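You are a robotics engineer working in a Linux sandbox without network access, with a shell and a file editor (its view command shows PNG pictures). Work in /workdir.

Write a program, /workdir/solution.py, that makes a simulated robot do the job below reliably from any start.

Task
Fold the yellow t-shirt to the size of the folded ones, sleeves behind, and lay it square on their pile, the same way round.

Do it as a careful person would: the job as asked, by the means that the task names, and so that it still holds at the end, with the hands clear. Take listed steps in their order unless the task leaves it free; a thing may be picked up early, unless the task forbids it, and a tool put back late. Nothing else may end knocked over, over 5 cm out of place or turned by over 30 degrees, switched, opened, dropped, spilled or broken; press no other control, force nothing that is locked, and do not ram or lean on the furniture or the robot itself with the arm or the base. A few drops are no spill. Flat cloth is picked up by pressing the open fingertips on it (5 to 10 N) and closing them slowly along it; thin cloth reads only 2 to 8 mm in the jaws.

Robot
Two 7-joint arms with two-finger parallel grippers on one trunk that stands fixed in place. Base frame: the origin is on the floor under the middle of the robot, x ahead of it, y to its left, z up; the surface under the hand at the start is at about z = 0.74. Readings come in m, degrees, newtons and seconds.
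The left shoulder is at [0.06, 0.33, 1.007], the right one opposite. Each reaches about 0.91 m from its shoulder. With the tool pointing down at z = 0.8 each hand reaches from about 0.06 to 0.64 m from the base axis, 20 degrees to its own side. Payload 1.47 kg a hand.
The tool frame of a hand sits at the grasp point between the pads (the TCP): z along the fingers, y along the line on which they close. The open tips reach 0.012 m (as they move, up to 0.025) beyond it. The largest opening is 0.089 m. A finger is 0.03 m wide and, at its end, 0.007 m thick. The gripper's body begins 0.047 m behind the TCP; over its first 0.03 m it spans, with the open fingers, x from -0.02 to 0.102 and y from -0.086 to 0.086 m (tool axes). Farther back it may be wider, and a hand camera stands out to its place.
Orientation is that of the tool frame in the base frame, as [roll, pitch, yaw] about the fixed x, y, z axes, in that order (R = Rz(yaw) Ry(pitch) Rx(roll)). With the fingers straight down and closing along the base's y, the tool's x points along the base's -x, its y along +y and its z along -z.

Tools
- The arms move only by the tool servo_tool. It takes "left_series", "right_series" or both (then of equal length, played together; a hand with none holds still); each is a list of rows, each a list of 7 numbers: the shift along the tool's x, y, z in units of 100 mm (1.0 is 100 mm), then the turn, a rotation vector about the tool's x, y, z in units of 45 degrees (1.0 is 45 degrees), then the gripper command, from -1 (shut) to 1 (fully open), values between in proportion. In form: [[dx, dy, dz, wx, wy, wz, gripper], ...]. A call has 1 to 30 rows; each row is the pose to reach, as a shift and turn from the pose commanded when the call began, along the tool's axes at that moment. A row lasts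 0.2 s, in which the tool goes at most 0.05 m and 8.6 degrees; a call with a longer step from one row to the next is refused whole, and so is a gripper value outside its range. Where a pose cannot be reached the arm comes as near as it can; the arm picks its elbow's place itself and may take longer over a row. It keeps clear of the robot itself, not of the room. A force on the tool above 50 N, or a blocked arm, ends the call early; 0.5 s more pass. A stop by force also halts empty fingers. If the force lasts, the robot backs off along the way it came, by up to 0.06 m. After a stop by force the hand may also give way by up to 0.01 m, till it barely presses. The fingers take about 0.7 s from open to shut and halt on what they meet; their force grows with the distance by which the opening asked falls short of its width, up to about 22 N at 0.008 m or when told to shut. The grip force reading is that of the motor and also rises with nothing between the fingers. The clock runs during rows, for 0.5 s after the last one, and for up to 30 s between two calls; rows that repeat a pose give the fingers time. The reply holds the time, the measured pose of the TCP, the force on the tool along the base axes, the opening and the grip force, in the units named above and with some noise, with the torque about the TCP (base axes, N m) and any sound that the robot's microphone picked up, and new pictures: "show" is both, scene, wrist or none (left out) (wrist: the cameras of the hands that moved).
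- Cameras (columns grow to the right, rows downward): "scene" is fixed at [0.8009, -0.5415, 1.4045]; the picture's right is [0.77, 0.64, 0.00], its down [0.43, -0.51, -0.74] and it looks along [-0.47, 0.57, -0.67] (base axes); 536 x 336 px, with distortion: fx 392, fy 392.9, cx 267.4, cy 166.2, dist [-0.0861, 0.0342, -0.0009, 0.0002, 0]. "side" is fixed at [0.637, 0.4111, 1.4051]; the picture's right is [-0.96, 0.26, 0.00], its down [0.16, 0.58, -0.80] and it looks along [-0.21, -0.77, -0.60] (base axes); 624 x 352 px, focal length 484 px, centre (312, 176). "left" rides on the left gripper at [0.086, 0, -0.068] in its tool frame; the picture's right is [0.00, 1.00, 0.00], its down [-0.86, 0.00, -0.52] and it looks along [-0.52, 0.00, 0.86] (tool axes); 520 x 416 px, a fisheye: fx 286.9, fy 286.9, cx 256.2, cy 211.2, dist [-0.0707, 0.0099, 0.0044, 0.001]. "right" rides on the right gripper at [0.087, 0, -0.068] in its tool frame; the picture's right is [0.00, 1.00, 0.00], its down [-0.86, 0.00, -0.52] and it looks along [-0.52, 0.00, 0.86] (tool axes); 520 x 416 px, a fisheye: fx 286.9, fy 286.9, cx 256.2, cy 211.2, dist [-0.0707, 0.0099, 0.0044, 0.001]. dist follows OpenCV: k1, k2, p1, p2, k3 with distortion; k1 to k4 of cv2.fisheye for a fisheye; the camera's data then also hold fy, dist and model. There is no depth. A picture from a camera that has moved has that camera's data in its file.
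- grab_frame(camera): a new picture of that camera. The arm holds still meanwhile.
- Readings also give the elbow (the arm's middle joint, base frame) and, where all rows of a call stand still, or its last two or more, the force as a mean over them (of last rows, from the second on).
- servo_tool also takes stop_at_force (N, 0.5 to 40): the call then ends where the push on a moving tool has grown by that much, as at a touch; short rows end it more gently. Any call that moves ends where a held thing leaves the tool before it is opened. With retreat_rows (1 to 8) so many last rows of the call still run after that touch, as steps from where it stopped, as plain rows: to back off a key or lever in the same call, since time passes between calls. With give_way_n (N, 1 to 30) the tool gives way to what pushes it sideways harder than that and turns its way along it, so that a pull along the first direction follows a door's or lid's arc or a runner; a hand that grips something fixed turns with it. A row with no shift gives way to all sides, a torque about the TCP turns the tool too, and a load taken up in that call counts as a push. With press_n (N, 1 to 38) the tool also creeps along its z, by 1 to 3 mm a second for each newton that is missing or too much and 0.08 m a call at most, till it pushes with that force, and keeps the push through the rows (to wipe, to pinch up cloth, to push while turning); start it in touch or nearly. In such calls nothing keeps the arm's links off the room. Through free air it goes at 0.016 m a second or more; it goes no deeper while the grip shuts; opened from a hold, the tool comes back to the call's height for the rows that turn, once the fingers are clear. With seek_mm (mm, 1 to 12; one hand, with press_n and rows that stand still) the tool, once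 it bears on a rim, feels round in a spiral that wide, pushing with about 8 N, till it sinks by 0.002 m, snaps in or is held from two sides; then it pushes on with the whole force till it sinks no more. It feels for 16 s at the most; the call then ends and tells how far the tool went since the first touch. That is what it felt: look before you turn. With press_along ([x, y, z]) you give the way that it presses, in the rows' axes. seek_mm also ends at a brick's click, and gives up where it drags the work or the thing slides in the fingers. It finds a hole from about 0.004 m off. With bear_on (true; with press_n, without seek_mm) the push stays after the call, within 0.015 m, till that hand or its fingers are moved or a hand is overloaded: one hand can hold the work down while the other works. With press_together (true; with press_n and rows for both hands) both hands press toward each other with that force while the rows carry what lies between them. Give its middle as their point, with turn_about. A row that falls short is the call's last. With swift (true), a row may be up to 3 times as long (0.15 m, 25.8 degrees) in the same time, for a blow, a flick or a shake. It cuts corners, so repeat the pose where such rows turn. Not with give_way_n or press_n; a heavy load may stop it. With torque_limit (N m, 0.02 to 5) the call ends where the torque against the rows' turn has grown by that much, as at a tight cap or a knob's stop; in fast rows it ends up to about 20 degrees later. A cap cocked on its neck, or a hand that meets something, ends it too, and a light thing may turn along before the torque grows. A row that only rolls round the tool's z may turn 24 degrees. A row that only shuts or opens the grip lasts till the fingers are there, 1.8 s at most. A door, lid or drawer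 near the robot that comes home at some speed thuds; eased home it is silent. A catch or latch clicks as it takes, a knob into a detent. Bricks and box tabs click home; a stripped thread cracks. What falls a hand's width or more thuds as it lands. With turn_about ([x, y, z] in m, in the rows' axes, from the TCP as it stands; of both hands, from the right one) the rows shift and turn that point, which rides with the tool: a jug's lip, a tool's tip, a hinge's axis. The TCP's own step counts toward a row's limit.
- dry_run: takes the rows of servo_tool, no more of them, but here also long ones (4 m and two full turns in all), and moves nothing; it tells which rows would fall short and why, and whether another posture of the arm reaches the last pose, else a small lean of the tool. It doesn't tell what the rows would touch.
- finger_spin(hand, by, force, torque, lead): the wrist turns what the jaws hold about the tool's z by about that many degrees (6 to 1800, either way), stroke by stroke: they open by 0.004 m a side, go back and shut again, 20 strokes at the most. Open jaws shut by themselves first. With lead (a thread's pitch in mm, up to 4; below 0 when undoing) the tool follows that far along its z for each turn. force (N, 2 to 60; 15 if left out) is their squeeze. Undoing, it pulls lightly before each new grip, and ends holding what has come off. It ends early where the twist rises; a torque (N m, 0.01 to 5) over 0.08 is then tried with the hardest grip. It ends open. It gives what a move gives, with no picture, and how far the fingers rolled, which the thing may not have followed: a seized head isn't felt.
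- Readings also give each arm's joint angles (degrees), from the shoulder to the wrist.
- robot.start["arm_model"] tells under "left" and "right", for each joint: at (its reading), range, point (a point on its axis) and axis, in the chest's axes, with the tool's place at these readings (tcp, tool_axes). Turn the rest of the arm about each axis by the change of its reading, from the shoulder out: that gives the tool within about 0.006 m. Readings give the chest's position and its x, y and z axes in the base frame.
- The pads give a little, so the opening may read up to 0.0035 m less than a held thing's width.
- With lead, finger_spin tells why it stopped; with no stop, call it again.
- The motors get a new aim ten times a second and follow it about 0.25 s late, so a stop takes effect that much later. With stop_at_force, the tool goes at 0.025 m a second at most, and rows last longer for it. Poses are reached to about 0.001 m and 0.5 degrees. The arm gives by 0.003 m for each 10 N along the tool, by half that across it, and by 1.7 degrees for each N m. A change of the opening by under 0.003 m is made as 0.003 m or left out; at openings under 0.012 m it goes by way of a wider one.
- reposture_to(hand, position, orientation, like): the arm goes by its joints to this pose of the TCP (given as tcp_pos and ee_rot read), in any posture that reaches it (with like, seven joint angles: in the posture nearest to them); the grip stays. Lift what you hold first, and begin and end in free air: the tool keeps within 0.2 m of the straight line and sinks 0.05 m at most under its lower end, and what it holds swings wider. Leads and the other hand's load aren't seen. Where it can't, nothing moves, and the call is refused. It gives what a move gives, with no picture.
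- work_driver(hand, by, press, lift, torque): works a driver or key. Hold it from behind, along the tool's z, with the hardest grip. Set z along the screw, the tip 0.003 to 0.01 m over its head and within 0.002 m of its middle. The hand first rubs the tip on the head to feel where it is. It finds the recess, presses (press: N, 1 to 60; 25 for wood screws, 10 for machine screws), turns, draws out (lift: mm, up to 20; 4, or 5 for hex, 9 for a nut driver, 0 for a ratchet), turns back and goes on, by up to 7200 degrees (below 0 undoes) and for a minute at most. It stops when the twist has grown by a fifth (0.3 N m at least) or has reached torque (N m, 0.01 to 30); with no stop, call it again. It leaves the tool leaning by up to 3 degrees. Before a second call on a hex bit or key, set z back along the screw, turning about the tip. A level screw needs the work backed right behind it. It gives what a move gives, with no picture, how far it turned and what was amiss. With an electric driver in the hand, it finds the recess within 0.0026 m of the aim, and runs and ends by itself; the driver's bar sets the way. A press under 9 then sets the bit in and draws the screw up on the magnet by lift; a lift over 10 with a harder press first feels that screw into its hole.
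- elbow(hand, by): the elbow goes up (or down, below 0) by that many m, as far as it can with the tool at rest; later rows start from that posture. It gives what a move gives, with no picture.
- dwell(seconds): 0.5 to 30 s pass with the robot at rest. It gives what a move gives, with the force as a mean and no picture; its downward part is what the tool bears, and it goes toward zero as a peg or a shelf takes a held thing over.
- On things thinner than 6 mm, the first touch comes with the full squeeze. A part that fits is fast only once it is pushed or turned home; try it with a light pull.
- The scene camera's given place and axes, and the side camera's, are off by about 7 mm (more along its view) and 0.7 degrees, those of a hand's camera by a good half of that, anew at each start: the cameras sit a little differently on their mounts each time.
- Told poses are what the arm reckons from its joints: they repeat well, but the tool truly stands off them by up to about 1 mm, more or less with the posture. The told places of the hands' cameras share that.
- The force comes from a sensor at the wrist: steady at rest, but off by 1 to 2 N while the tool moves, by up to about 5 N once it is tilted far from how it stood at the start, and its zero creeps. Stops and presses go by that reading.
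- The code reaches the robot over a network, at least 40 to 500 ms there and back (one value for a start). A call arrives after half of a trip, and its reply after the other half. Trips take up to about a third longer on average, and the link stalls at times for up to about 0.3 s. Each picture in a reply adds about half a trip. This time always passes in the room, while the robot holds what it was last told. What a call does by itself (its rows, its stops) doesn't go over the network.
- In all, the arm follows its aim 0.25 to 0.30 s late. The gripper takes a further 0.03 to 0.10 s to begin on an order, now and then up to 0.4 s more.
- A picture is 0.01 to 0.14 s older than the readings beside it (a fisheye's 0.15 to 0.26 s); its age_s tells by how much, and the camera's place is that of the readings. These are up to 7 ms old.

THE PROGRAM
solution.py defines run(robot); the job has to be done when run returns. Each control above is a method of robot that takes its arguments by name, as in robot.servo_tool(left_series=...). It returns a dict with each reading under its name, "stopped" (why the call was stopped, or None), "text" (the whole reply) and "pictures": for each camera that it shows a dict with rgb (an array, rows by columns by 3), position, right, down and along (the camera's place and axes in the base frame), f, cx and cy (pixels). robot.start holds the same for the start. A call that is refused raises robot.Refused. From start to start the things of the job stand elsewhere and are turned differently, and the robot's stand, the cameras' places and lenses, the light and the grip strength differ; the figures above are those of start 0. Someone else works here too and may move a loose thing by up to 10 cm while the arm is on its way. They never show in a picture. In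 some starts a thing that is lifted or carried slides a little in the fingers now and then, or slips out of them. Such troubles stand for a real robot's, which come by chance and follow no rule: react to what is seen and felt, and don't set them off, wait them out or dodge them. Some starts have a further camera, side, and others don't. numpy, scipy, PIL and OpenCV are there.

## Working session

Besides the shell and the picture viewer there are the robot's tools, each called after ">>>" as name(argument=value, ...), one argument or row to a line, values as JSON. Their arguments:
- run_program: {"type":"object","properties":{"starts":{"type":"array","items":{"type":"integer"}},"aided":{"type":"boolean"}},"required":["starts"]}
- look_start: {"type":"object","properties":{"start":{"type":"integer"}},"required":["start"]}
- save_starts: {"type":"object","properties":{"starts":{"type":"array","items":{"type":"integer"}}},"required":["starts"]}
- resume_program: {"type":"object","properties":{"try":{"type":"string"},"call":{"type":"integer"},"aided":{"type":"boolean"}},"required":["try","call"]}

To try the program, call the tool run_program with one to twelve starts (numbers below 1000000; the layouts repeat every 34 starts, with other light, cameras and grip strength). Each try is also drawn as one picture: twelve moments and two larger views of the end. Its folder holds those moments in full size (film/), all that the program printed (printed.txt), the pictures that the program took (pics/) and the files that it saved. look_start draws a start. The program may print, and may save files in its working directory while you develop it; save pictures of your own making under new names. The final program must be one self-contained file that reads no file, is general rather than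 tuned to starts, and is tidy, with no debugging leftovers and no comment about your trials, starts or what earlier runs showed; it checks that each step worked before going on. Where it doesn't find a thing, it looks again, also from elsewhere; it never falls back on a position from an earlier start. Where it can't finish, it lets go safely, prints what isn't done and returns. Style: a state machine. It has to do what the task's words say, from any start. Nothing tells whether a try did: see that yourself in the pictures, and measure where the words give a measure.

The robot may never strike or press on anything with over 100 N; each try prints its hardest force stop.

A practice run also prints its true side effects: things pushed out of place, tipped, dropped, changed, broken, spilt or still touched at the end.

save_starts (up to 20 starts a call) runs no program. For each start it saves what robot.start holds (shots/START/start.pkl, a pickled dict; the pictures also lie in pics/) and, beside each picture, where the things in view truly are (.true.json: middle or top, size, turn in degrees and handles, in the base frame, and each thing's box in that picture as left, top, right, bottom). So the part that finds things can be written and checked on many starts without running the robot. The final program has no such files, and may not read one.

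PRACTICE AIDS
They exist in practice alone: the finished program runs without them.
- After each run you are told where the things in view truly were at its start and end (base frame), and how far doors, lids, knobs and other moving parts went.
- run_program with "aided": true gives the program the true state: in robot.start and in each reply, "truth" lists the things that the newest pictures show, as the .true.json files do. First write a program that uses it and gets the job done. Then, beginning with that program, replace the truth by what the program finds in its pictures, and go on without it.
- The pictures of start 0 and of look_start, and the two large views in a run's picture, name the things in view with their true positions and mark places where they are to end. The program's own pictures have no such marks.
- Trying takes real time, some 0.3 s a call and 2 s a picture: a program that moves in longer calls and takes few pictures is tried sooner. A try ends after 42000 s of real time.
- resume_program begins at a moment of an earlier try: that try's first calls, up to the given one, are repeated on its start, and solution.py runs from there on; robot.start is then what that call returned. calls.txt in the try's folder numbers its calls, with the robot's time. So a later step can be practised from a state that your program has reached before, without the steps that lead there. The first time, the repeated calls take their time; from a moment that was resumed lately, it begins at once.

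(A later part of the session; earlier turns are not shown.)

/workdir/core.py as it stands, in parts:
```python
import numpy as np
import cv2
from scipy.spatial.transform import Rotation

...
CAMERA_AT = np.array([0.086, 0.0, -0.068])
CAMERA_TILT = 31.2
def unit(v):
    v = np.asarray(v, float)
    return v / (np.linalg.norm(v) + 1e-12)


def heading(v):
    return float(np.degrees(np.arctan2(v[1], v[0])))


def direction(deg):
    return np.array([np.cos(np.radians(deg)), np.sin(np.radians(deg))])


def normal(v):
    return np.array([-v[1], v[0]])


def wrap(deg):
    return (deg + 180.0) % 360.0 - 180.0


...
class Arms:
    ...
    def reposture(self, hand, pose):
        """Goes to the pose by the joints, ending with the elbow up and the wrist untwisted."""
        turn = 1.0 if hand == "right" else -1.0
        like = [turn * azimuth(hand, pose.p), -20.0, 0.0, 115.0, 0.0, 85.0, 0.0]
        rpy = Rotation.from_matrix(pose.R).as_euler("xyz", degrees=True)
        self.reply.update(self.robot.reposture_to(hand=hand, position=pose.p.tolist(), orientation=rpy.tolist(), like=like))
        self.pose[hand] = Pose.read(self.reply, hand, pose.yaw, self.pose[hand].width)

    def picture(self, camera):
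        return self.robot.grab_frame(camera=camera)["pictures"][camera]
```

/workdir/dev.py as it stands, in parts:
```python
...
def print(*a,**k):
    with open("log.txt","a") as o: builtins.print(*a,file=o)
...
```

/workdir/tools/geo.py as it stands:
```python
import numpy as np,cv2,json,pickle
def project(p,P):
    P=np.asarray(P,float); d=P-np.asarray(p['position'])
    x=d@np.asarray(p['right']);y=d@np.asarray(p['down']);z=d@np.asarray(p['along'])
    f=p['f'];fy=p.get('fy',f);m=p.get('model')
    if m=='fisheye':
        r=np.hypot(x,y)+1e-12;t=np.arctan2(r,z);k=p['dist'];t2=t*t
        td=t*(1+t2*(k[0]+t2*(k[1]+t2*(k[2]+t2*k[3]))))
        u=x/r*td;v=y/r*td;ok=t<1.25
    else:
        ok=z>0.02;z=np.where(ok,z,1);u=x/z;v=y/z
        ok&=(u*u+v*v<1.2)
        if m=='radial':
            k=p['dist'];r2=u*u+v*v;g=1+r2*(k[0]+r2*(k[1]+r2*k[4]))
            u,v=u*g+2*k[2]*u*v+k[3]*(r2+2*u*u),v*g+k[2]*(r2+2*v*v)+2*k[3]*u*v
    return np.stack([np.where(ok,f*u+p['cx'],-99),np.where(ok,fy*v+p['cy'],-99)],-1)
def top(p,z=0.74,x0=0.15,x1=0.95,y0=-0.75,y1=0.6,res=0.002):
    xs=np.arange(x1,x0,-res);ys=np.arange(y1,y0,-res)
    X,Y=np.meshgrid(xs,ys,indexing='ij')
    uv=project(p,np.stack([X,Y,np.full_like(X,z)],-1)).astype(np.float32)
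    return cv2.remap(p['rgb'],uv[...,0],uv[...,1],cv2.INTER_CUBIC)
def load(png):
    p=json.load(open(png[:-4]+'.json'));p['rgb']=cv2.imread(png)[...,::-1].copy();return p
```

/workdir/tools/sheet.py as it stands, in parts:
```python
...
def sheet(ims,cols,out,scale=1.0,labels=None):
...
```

View /workdir/v/a.png

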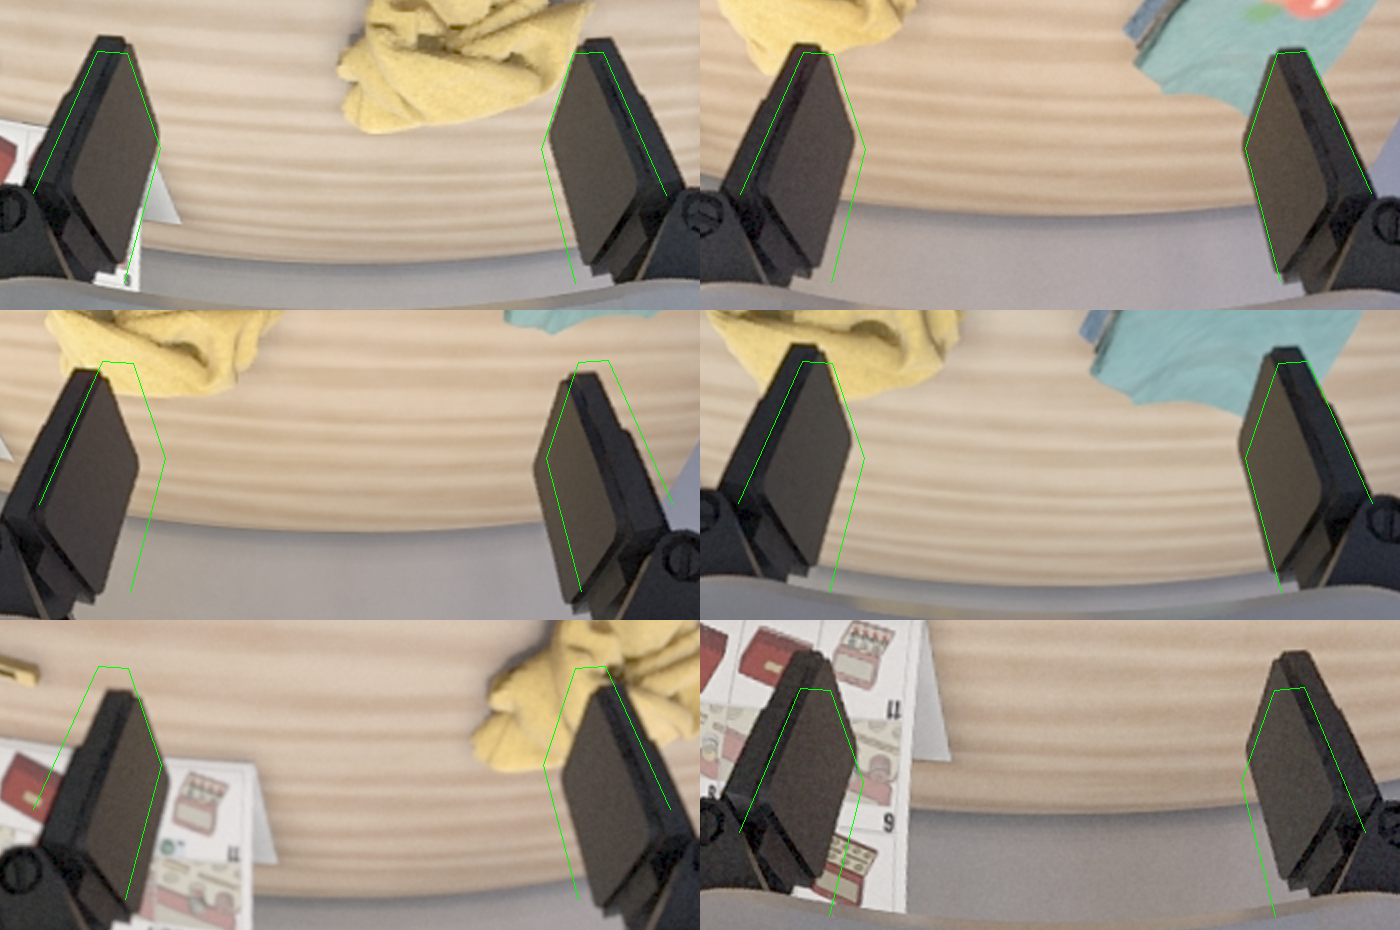

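```bash
cd /workdir; cat > vision.py <<'E'
from core import *

# ---------------------------------------------------------------- seeing

TABLE = 0.74
GRIPPER_IN_PICTURE = np.array([[0, 416], [0, 325], [70, 300], [108, 232], [160, 232], [182, 300], [170, 348], [342, 348],
                               [330, 300], [352, 232], [404, 232], [442, 300], [520, 325], [520, 416]], np.int32)
HALF_SHIRT = np.array([[0.0, 0.144], [0.229, 0.152], [0.224, 0.193], [0.313, 0.233], [0.400, 0.052], [0.412, 0.045],
                       [0.400, 0.0]])
SHIRT = np.vstack([HALF_SHIRT, HALF_SHIRT[-2::-1] * [1, -1]])
SHIRT_LENGTH, HEM_WIDTH = 0.412, 0.288


def project(picture, points):
    """The columns and rows at which a hand's fisheye camera sees these points."""
    x, y, z = ((points - picture["position"]) @ picture[axis] for axis in ("right", "down", "along"))
    r = np.hypot(x, y) + 1e-9
    angle = np.arctan2(r, z)
    bent = angle * (1 + sum(k * angle ** (2 * i + 2) for i, k in enumerate(picture["dist"]))) / r
    return np.float32(picture["cx"] + picture["f"] * bent * x), np.float32(picture["cy"] + picture["fy"] * bent * y)


def mount_error(picture):
    """How far a hand's camera sits off its told place (right, down), from where it sees the open fingertips."""
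    sin, cos = np.sin(np.radians(CAMERA_TILT)), np.cos(np.radians(CAMERA_TILT))
    axes = np.array([[0.0, 1.0, 0.0], [-cos, 0.0, -sin], [-sin, 0.0, cos]])
    camera = {**picture, "position": CAMERA_AT, "right": axes[0], "down": axes[1], "along": axes[2]}
    edges = [((-15, 45.5, -10), (-15, 45.5, 12), (0, -1, 0)), ((-15, 45.5, 12), (15, 45.5, 12), (0, -1, 0)),
             ((15, 47, 12), (15, 51, 12), (1, 0, 0.6)), ((15, 53, 12), (15, 53, -2), (0, 1, 0))]
    rim, out = (np.vstack([part, part * [1, -1, 1]]) / 1000 for part in (
        np.vstack([np.linspace(a, b, 8) for a, b, _ in edges]), np.repeat([e[2] for e in edges], 8, axis=0)))
    shifts = np.mgrid[-0.008:0.008:41j, -0.008:0.008:41j].reshape(2, -1).T
    rim = rim - (shifts @ axes[:2])[:, None]
    light = np.log(picture["rgb"].mean(axis=2, dtype=np.float32) + 30)
    outside, inside = (cv2.remap(light, *project(camera, rim + s * 0.7 * out), cv2.INTER_LINEAR) for s in (1, -1))
    contrast = (outside - inside).mean(axis=1)
    return shifts[np.argmax(contrast)] if contrast.max() > 0.2 else np.zeros(2)


def along_outline(points, gap):
    """Points at even gaps along a closed outline."""
    ring = np.vstack([points, points[:1]])
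    run = np.r_[0, np.cumsum(np.linalg.norm(np.diff(ring, axis=0), axis=1))]
    marks = np.arange(0, run[-1], gap)
    return np.stack([np.interp(marks, run, ring[:, k]) for k in (0, 1)], axis=1)


def disc(cells):
    return cv2.getStructuringElement(cv2.MORPH_ELLIPSE, (cells, cells))


class Frame:
    """An origin on the table with an axis `u` and, to its left, an axis `v`."""

    def __init__(self, origin, angle):
        self.origin, self.angle = np.array(origin, float), float(angle)
        self.u = direction(angle)
        self.v = normal(self.u)

    def place(self, uv):
        return self.origin + np.asarray(uv) @ np.array([self.u, self.v])

    def local(self, xy):
        return (np.asarray(xy) - self.origin) @ np.array([self.u, self.v]).T


class View:
    """A picture laid flat on a level plane as a grid of cells, with colours taken against the table's."""

    def __init__(self, picture, z, centre, half=0.4, cell=0.002):
        self.low, self.cell = np.asarray(centre) - half, cell
        steps = np.arange(0, 2 * half, cell)
        self.xy = self.low + np.stack(np.meshgrid(steps, steps, indexing="ij"), axis=-1)
        pixels = project(picture, np.dstack([self.xy, np.full(self.xy.shape[:2], z)]))
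        usable = cv2.circle(np.zeros(picture["rgb"].shape[:2], np.uint8), (int(picture["cx"]), int(picture["cy"])), 268, 1, -1)
        cv2.fillPoly(usable, [GRIPPER_IN_PICTURE], 0)
        self.seen = cv2.erode(cv2.remap(usable, *pixels, cv2.INTER_NEAREST), disc(5)) > 0
        self.rgb = cv2.remap(np.float32(picture["rgb"]), *pixels, cv2.INTER_LINEAR)
        r, g, b = np.moveaxis(cv2.GaussianBlur(self.rgb, (0, 0), 0.002 / cell) + 4, 2, 0)
        wood = self.seen & (r > 1.05 * g) & (g > b)
        for _ in range(2):
            self.red = np.log(r / g) - np.median(np.log(r / g)[wood])
            self.blue = b / g / np.median((b / g)[wood])
            wood &= self.blue > 0.85
        self.light = g / np.median(g[wood])
        self.print_colour = self.seen & (self.red > 0.28)

    def read(self, layer, xy):
        """The layer's values at these places."""
        cells = np.float32((np.asarray(xy) - self.low) / self.cell)
        flat = cells.reshape(-1, 1, 2)[:, :, ::-1].copy()
        values = cv2.remap(np.float32(layer), flat, None, cv2.INTER_LINEAR, borderMode=cv2.BORDER_REPLICATE)
        return values.reshape(cells.shape[:-1])

    def patch(self, colour, least):
        """The biggest patch of that colour together with the print on it; None if it is under `least` square metres."""
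        mask = cv2.morphologyEx(np.uint8(colour | self.print_colour), cv2.MORPH_CLOSE, disc(3))
        count, labels = cv2.connectedComponents(cv2.morphologyEx(mask, cv2.MORPH_OPEN, disc(3)))
        areas = np.bincount(labels[colour], minlength=count + 1)[1:] * self.cell ** 2
        return Patch(self, labels == 1 + np.argmax(areas)) if areas.max() > least else None

    def shirt(self):
        sure = self.seen & (self.blue < 0.78) & (np.abs(self.red) < 0.28) & (self.light > 0.3)
        if sure.sum() * self.cell ** 2 < 0.006:
            return None
        level = 0.55 + 0.45 * np.median(self.blue[sure])
        return self.patch(self.seen & (self.blue < level) & (self.red > -0.2) & (self.light > 0.15), 0.006)

    def pile_top(self):
        return self.patch(self.seen & (self.red < -0.3) & (self.blue < 1.5) & (self.light > 0.25), 0.015)

    def bare(self):
        """The cells that show the bare table."""
        return self.seen & (np.abs(self.red) < 0.13) & (np.abs(self.blue - 1) < 0.2) & (self.light > 0.4)


class Patch:
    """A piece of cloth as seen in a view."""

    def __init__(self, view, mask):
        ring = max(cv2.findContours(np.uint8(mask), cv2.RETR_EXTERNAL, cv2.CHAIN_APPROX_NONE)[0], key=cv2.contourArea)
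        self.view, self.mask = view, cv2.drawContours(np.zeros(mask.shape, np.uint8), [ring], 0, 1, -1) > 0
        self.cells = view.xy[self.mask]
        self.centre, self.area = self.cells.mean(axis=0), len(self.cells) * view.cell ** 2
        self.outline = along_outline(view.low + ring[:, 0, ::-1] * view.cell, 0.002)
        inner, outer = (cv2.distanceTransform(np.uint8(m), cv2.DIST_L2, 5) for m in (self.mask, ~self.mask))
        self.depth_map = (inner - outer) * view.cell
        self.print_cells = view.xy[self.mask & view.print_colour]
        self.shows_print = len(self.print_cells) * view.cell ** 2 > 2e-4
        self.cut_off = (cv2.dilate(np.uint8(self.mask), disc(5)) > view.seen).sum() * view.cell > 0.06

    def depth(self, xy):
        """How far these places lie inside the outline."""
        return self.view.read(self.depth_map, xy)

    def near(self, xy, radius):
        return self.cells[np.linalg.norm(self.cells - xy, axis=1) < radius]

    def corners(self):
        """The outline's jutting corners, each as its tip, the way into the cloth and its angle."""
        found = []
        for tip in self.outline[::2]:
            angle = 360 * len(self.near(tip, 0.035)) * self.view.cell ** 2 / (np.pi * 0.035 ** 2)
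            found.append((angle, tip))
        corners = []
        for angle, tip in sorted(found, key=lambda c: c[0]):
            if angle < 145 and all(np.linalg.norm(tip - c[0]) > 0.05 for c in corners):
                corners.append((tip, unit(self.near(tip, 0.05).mean(axis=0) - tip), angle))
        return corners

    def box(self, frame):
        """The lowest and the highest (u, v) of the cloth in that frame."""
        points = frame.local(self.outline)
        return points.min(axis=0), points.max(axis=0)


def fit_flat_shirt(cloth):
    """The frame (hem's middle, towards the collar) in which the flat shirt's outline best fits the cloth,
    and how much of the outline it then matches."""
    rim = along_outline(SHIRT, 0.008)
    middle = np.array([0.215, 0.0])

    def frame(p):
        return Frame(p[:2] - direction(p[2]) * middle[0], p[2])

    def misfit(p, soft):
        gaps = cloth.depth(frame(p).place(rim))
        return np.mean(gaps ** 2 / (gaps ** 2 + soft ** 2))

    starts = sorted((np.r_[cloth.centre, a] for a in range(-180, 180, 10)), key=lambda p: misfit(p, 0.03))
    fits = []
    for p in starts[:4]:
        for soft in (0.025, 0.008):
            simplex = np.vstack([p, p + np.diag([0.01, 0.01, 4.0])])
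            p = minimize(misfit, p, args=(soft,), method="Nelder-Mead",
                         options={"initial_simplex": simplex, "xatol": 0.05, "fatol": 1e-4}).x
        fits.append((misfit(p, 0.012), frame(p)))
    error, best = min(fits, key=lambda fit: fit[0])
    return best, 1 - error


def find_hem(cloth):
    """A straight, stitched edge of the hem's width between two corners, as its frame and its width; else None."""
    view, best = cloth.view, None
    light = np.log(view.rgb[..., :2].sum(axis=2) + 8)
    for (a, _, _), (b, _, _) in itertools.permutations(cloth.corners(), 2):
        width = np.linalg.norm(b - a)
        frame = Frame((a + b) / 2, heading(b - a) - 90)
        if not 0.23 < width < 0.32 or frame.local(cloth.centre)[0] < 0.05:
            continue
        across, inward = np.linspace(-0.4, 0.4, 90) * width, np.arange(-0.016, 0.042, 0.001)
        places = frame.place(np.stack(np.meshgrid(inward, across), axis=-1))
        depth, shade = cloth.depth(places), view.read(light, places)
        if np.mean(np.abs(depth[:, 16]) < 0.012) < 0.9:
            continue
        groove = (shade[:, :-8] + shade[:, 8:]) / 2 - shade[:, 4:-4]
        groove = np.minimum(groove, 0.15) * (depth[:, 4:-4] > 0.007) * (depth[:, 4:-4] < 0.026)
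        stitch = np.median(groove.reshape(10, 9, -1).mean(axis=1).max(axis=1))
        if best is None or stitch > best[0]:
            best = (stitch, frame, width)
    return best


def fit_folded(patch):
    """The frame (middle, towards the collar) and the length and width of a folded shirt that shows its print."""
    towards = heading(patch.centre - patch.print_cells.mean(axis=0))
    frame = Frame(patch.centre, towards)
    for _ in range(3):
        points, (low, high) = frame.local(patch.outline), patch.box(frame)
        sides = points[np.abs(points[:, 0] - (low[0] + high[0]) / 2) < 0.3 * (high[0] - low[0])]
        slope = np.mean([np.polyfit(*sides[s * sides[:, 1] > 0].T, 1)[0] for s in (1, -1)])
        frame = Frame(patch.centre, frame.angle + np.degrees(np.arctan(slope)))
    low, high = patch.box(frame)
    return Frame(frame.place((low + high) / 2), frame.angle), high - low
E
sed -i 's/^import numpy as np$/import itertools\n\nimport numpy as np/; s/^from scipy.spatial.transform import Rotation/from scipy.optimize import minimize\nfrom scipy.spatial.transform import Rotation/' core.py
cat > tools/vtest.py <<'E'
import sys;sys.path[:0]=['/workdir/tools','/workdir']
from geo import load;from sheet import sheet
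from vision import *
import glob,pickle,json,time
def pic(f,cal=True):
    p=load(f)
    for k in('position','right','down','along','dist'):p[k]=np.array(p[k])
    if cal:
        e=mount_error(pic(f.rsplit('/',1)[0]+'/000_'+f.rsplit('_',1)[1],False));p['position']=p['position']+e[0]*p['right']+e[1]*p['down']
    return p
def canvas(v): return np.ascontiguousarray(v.rgb[::-1,::-1,::-1].clip(0,255).astype(np.uint8))
def px(v,xy):
    c=(np.atleast_2d(xy)-v.low)/v.cell;return np.int32((v.xy.shape[0]-1-c[:,::-1]).round())
def line(im,v,xy,col,closed=True): cv2.polylines(im,[px(v,xy)],closed,col,1)
def truth(n):
    T={}
    for f in glob.glob(f'/workdir/shots/{n%34}/pics/*.true.json'):
        for t in json.load(open(f))['things']:T[t['name']]=t
    return T
E
python3 - <<'E'
import sys;sys.path.insert(0,'tools')
from vtest import *
E=np.array([mount_error(pic(f,False)) for f in sorted(glob.glob('shots/*/pics/000_left.png')+glob.glob('shots/*/pics/000_right.png'))])*1000
print(E.mean(0),E.std(0),np.abs(E).max(0),(np.abs(E).sum(1)==0).sum())
for cal in(False,True):
  R=[]
  for s in (1,3,8,11,14,17,20,22,31,23,13,15):
    t=truth(s)['folded teal t-shirt'];p=pic(f'runs/006_start{s}/pics/004_left.png',cal)
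    v=View(p,.795,(.5,.28));P=v.pile_top();F,size=fit_folded(P);T=Frame(t['centre'][:2],t['yaw']+90)
    R.append([*(F.origin-T.origin)*1000,*T.local(F.origin)*1000,wrap(F.angle-T.angle),*size*1000])
  R=np.array(R);print(cal,R.mean(0).round(1),R.std(0).round(1))
E
```

```text
[ 1.02352941 -2.31764706] [2.42087233 2.6045741 ] [6.4 8. ] 1
False [-2.200e+00  2.000e-01 -2.000e+00  4.000e-01  2.000e-01  2.156e+02
  1.798e+02] [2.7 2.8 2.6 3.1 0.5 1.9 3.2]
True [ 4.000e-01 -8.000e-01  4.000e-01 -7.000e-01  2.000e-01  2.157e+02
  1.796e+02] [2.2 2.5 2.5 2.2 0.6 2.  3.1]
```

```bash
cd /workdir; python3 - <<'E'
import sys;sys.path.insert(0,'tools')
from vtest import *
np.set_printoptions(suppress=True)
for k in(False,True):
  R=[]
  for s in (1,3,8,11,14,17,20,22,31,23,13,15):
    t=truth(s)['folded teal t-shirt'];p=pic(f'runs/006_start{s}/pics/004_left.png',k)
    v=View(p,.802,(.5,.28));P=v.pile_top();T=Frame(t['centre'][:2],t['yaw']+90)
    R.append(T.local(P.print_cells.mean(0))*1000)
  R=np.array(R);print(k,R.mean(0).round(1),R.std(0).round(1))
  R=[]
  for s in (1,3,8,11,14,17,20,22,31,23,13,15):
    t=truth(s)['yellow t-shirt'];f=sorted(glob.glob(f'runs/006_start{s}/pics/*_right.png'))[3];p=pic(f,k)
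    o=[json.loads(l) for l in open(f'runs/006_start{s}/truth.jsonl')];o=[x for x in o if x['call']==13][0]
    v=View(p,.742,(.5,p['position'][1]));C=v.shirt();c=min(C.corners(),key=lambda c:np.linalg.norm(c[0]-o['own_corners'][0][:2]))
    R.append((C.near(c[0],.03).mean(0)-o['own_corners'][0][:2])*1000)
  R=np.array(R);print(k,R.mean(0).round(1),R.std(0).round(1))
E
```

```text
False [-51.3  -0. ] [2.7 2.7]
False [-3.5 15.6] [3.8 4.1]
True [-49.1  -1. ] [2.4 2. ]
True [-2.1 14.6] [2.4 2.8]
```

```bash
cd /workdir; cat > /tmp/t2.py <<'E'
import sys;sys.path.insert(0,'/workdir/tools')
from vtest import *
ims=[];lab=[]
for f in sorted(glob.glob(sys.argv[1])):
    p=load(f)
    if '000_' in f or abs(p['position'][2]-1.24)>.03 or p['along'][2]>-.95 or '003_' in f:continue
    p=pic(f);t=time.time();v=View(p,.744,p['position'][:2],.36);C=v.shirt();im=canvas(v)
    F,q=fit_flat_shirt(C);H=find_hem(C)
    line(im,v,C.outline,(255,255,255))
    if q>.5:line(im,v,F.place(SHIRT),(255,0,0))
    for c in C.corners(): line(im,v,[c[0],c[0]+c[1]*.03],(0,0,255));cv2.putText(im,'%d'%c[2],tuple(px(v,c[0])[0].tolist()),0,.35,(255,255,255))
    if H: line(im,v,H[1].place([[0,-H[2]/2],[0,H[2]/2]]),(0,255,0) if H[0]>.04 else (255,0,255))
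    ims.append(im[20:320,30:330]);lab.append(f.split('runs/')[1].replace('_start','.').replace('/pics','')[2:-10]+' q%.2f h%.3f %s%s'%(q,H[0] if H else 0,'P'*C.shows_print,'C'*int(C.cut_off)))
print(len(ims),time.time()-t);sheet(ims,5,sys.argv[2],1,lab)
E
python3 /tmp/t2.py 'runs/006_*/pics/0[12]?_right.png' v/a.png; python3 /tmp/t2.py 'runs/00[45]_*/pics/*_right.png' v/b.png
```

```text
24 0.4892709255218506
19 0.5796191692352295
```

View /workdir/v/a.png

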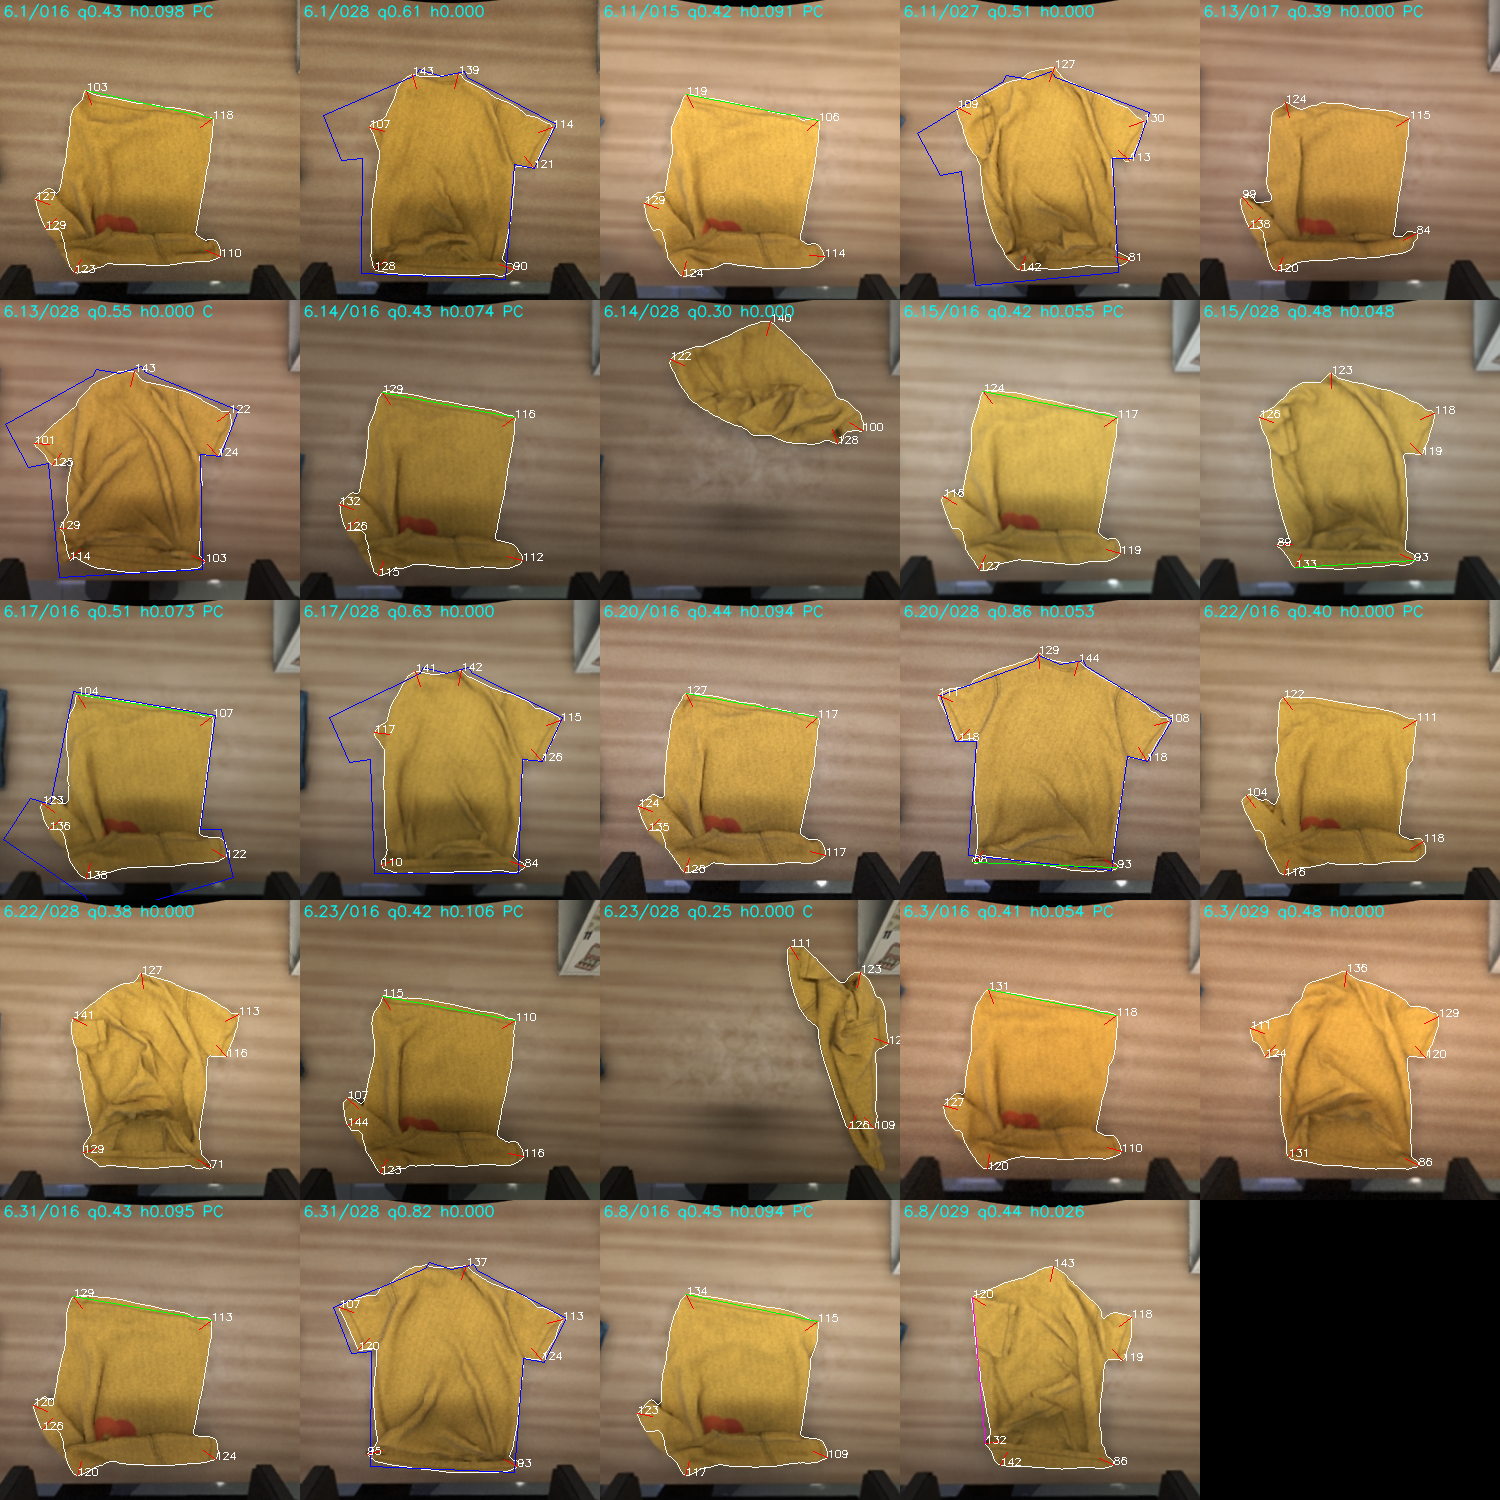

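View /workdir/v/b.png

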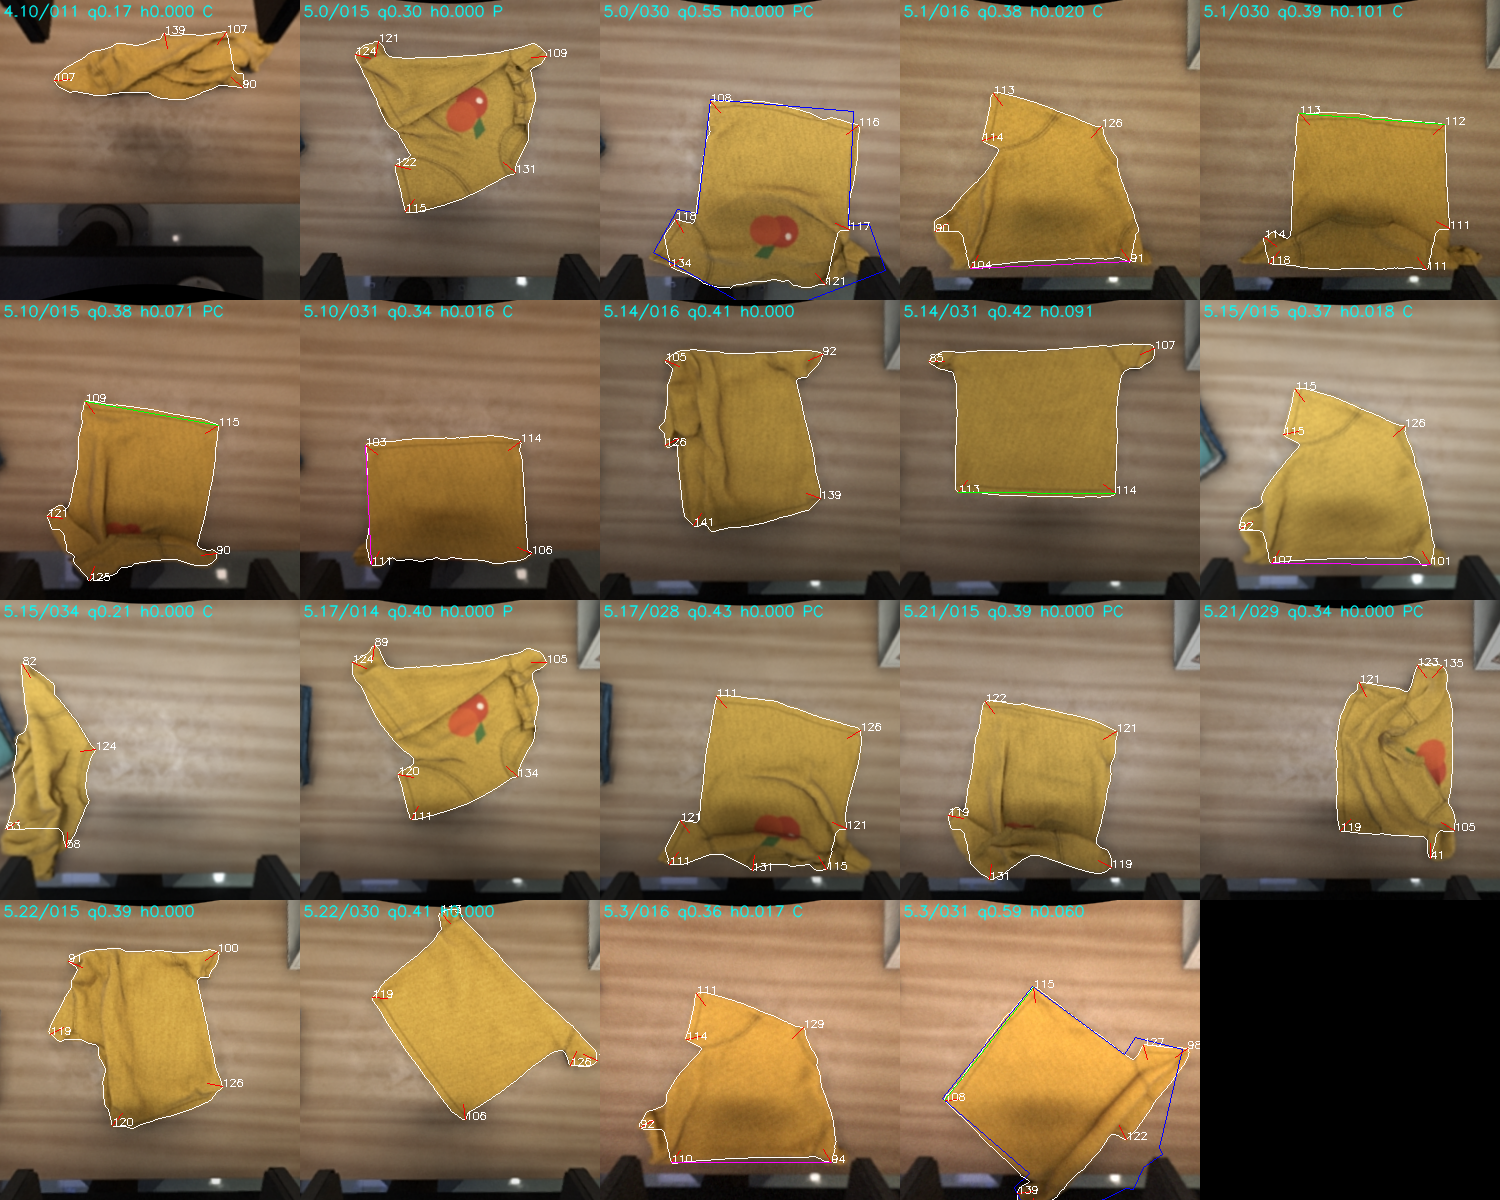

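```bash
cd /workdir; python3 - <<'E'
s=open('vision.py').read()
a=s.index('def find_hem');b=s.index('def fit_folded')
s=s[:a]+'''def find_hem(cloth):
    """The frame of the nearly straight edge, as wide as a hem, that is most clearly stitched; None if there is none."""
    view, best = cloth.view, (0.04, None)
    light = np.log(view.rgb[..., :2].sum(axis=2) + 8)
    inward = np.arange(-0.03, 0.045, 0.001)
    for (a, _, _), (b, _, _) in itertools.permutations(cloth.corners(), 2):
        width = np.linalg.norm(b - a)
        frame = Frame((a + b) / 2, heading(b - a) - 90)
        if not 0.23 < width < 0.33 or frame.local(cloth.centre)[0] < 0.05:
            continue
        places = frame.place(np.stack(np.meshgrid(inward, np.linspace(-0.4, 0.4, 90) * width), axis=-1))
        depth, shade = cloth.depth(places), view.read(light, places)
        if np.mean((depth[:, 0] < 0) & (depth[:, 45] > 0)) < 0.95:
            continue
        groove = (shade[:, :-8] + shade[:, 8:]) / 2 - shade[:, 4:-4]
        groove = np.minimum(groove, 0.15) * (np.abs(depth[:, 4:-4] - 0.017) < 0.010)
        stitch = np.median(groove.reshape(10, 9, -1).mean(axis=1).max(axis=1))
        best = max(best, (stitch, frame), key=lambda found: found[0])
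    return best[1]


'''+s[b:]
s=s.replace('''        found = []
        for tip in self.outline[::2]:
            angle = 360 * len(self.near(tip, 0.035)) * self.view.cell ** 2 / (np.pi * 0.035 ** 2)
            found.append((angle, tip))
        corners = []
        for angle, tip in sorted(found, key=lambda c: c[0]):
''','''        kernel = np.float32(disc(2 * round(0.035 / self.view.cell) + 1))
        angles = 360 * self.view.read(cv2.filter2D(np.float32(self.mask), -1, kernel / kernel.sum()), self.outline)
        corners = []
        for angle, tip in sorted(zip(angles, self.outline), key=lambda c: c[0]):
''')
open('vision.py','w').write(s)
E
cat > /tmp/t3.py <<'E'
import sys;sys.path.insert(0,'/workdir/tools')
from vtest import *
np.set_printoptions(suppress=True,precision=3)
for f in sorted(glob.glob('runs/00[456]_*/pics/0[0123]?_right.png')):
    p=load(f)
    if '000_' in f or abs(p['position'][2]-1.24)>.03 or p['along'][2]>-.95:continue
    p=pic(f);v=View(p,.744,p['position'][:2],.36);C=v.shirt();H=find_hem(C)
    n=int(f.split('start')[1].split('/')[0])
    if '003_' in f:
        sh=truth(n)['yellow t-shirt'];c=np.array(sh['centre'][:2]);a=heading(np.array(sh['neck'][:2])-c)-85;F=Frame(c,a)
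        print(n,'heap',H,[((F.local(k[0])+[.471,-.211]).round(3).tolist(),round(heading(k[1])-a),round(k[2])) for k in C.corners()])
    else: print(f[7:-10],None if H is None else round(H.angle),end='; ')
E
python3 /tmp/t3.py
```

```text
4_start10/pics/011 None; 0 heap None [([0.448, -0.075], -69, 95), ([0.555, -0.319], 122, 115), ([0.479, -0.321], 82, 128), ([0.365, -0.171], -26, 136), ([0.403, -0.289], 61, 145)]
5_start0/pics/015 None; 5_start0/pics/030 -190; 1 heap None [([0.45, -0.067], -68, 96), ([0.556, -0.313], 122, 115), ([0.473, -0.313], 78, 133), ([0.37, -0.159], -31, 137), ([0.404, -0.281], 59, 144)]
5_start1/pics/016 None; 5_start1/pics/030 -184; 10 heap None [([0.453, -0.074], -69, 96), ([0.559, -0.315], 124, 114), ([0.482, -0.318], 81, 127), ([0.372, -0.17], -27, 139)]
5_start10/pics/015 -191; 5_start10/pics/031 -179; 14 heap None [([0.445, -0.068], -67, 99), ([0.56, -0.31], 133, 115), ([0.477, -0.315], 82, 131), ([0.36, -0.17], -20, 137)]
5_start14/pics/016 13; 5_start14/pics/031 -1; 15 heap None [([0.445, -0.068], -66, 98), ([0.556, -0.311], 125, 117), ([0.479, -0.314], 82, 131), ([0.364, -0.167], -24, 139)]
5_start15/pics/015 None; 5_start15/pics/034 None; 17 heap None [([0.449, -0.077], -68, 96), ([0.56, -0.319], 126, 117), ([0.477, -0.322], 80, 133), ([0.367, -0.175], -24, 138)]
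5_start17/pics/014 None; 5_start17/pics/028 -194; 21 heap None [([0.448, -0.075], -66, 98), ([0.559, -0.314], 128, 113), ([0.486, -0.319], 84, 130), ([0.366, -0.171], -24, 134)]
5_start21/pics/015 -193; 5_start21/pics/029 None; 22 heap None [([0.454, -0.071], -68, 98), ([0.561, -0.316], 127, 111), ([0.485, -0.318], 82, 129), ([0.371, -0.164], -29, 134)]
5_start22/pics/015 19; 5_start22/pics/030 -53; 3 heap None [([0.454, -0.079], -67, 95), ([0.565, -0.316], 131, 111), ([0.487, -0.322], 83, 128), ([0.374, -0.173], -26, 134), ([0.413, -0.291], 62, 145)]
5_start3/pics/016 None; 5_start3/pics/031 -128; 6_start1/pics/016 -193; 6_start1/pics/028 0; 6_start11/pics/015 -191; 6_start11/pics/027 None; 6_start13/pics/017 -187; 6_start13/pics/028 -1; 6_start14/pics/016 -192; 6_start14/pics/028 None; 6_start15/pics/016 -191; 6_start15/pics/028 4; 6_start17/pics/016 -189; 6_start17/pics/028 -1; 6_start20/pics/016 -191; 6_start20/pics/028 -2; 6_start22/pics/016 -190; 6_start22/pics/028 -7; 6_start23/pics/016 -191; 6_start23/pics/028 None; 6_start3/pics/016 -192; 6_start3/pics/029 -4; 6_start31/pics/016 -190; 6_start31/pics/028 -4; 6_start8/pics/016 -192; 6_start8/pics/029 None; 
```

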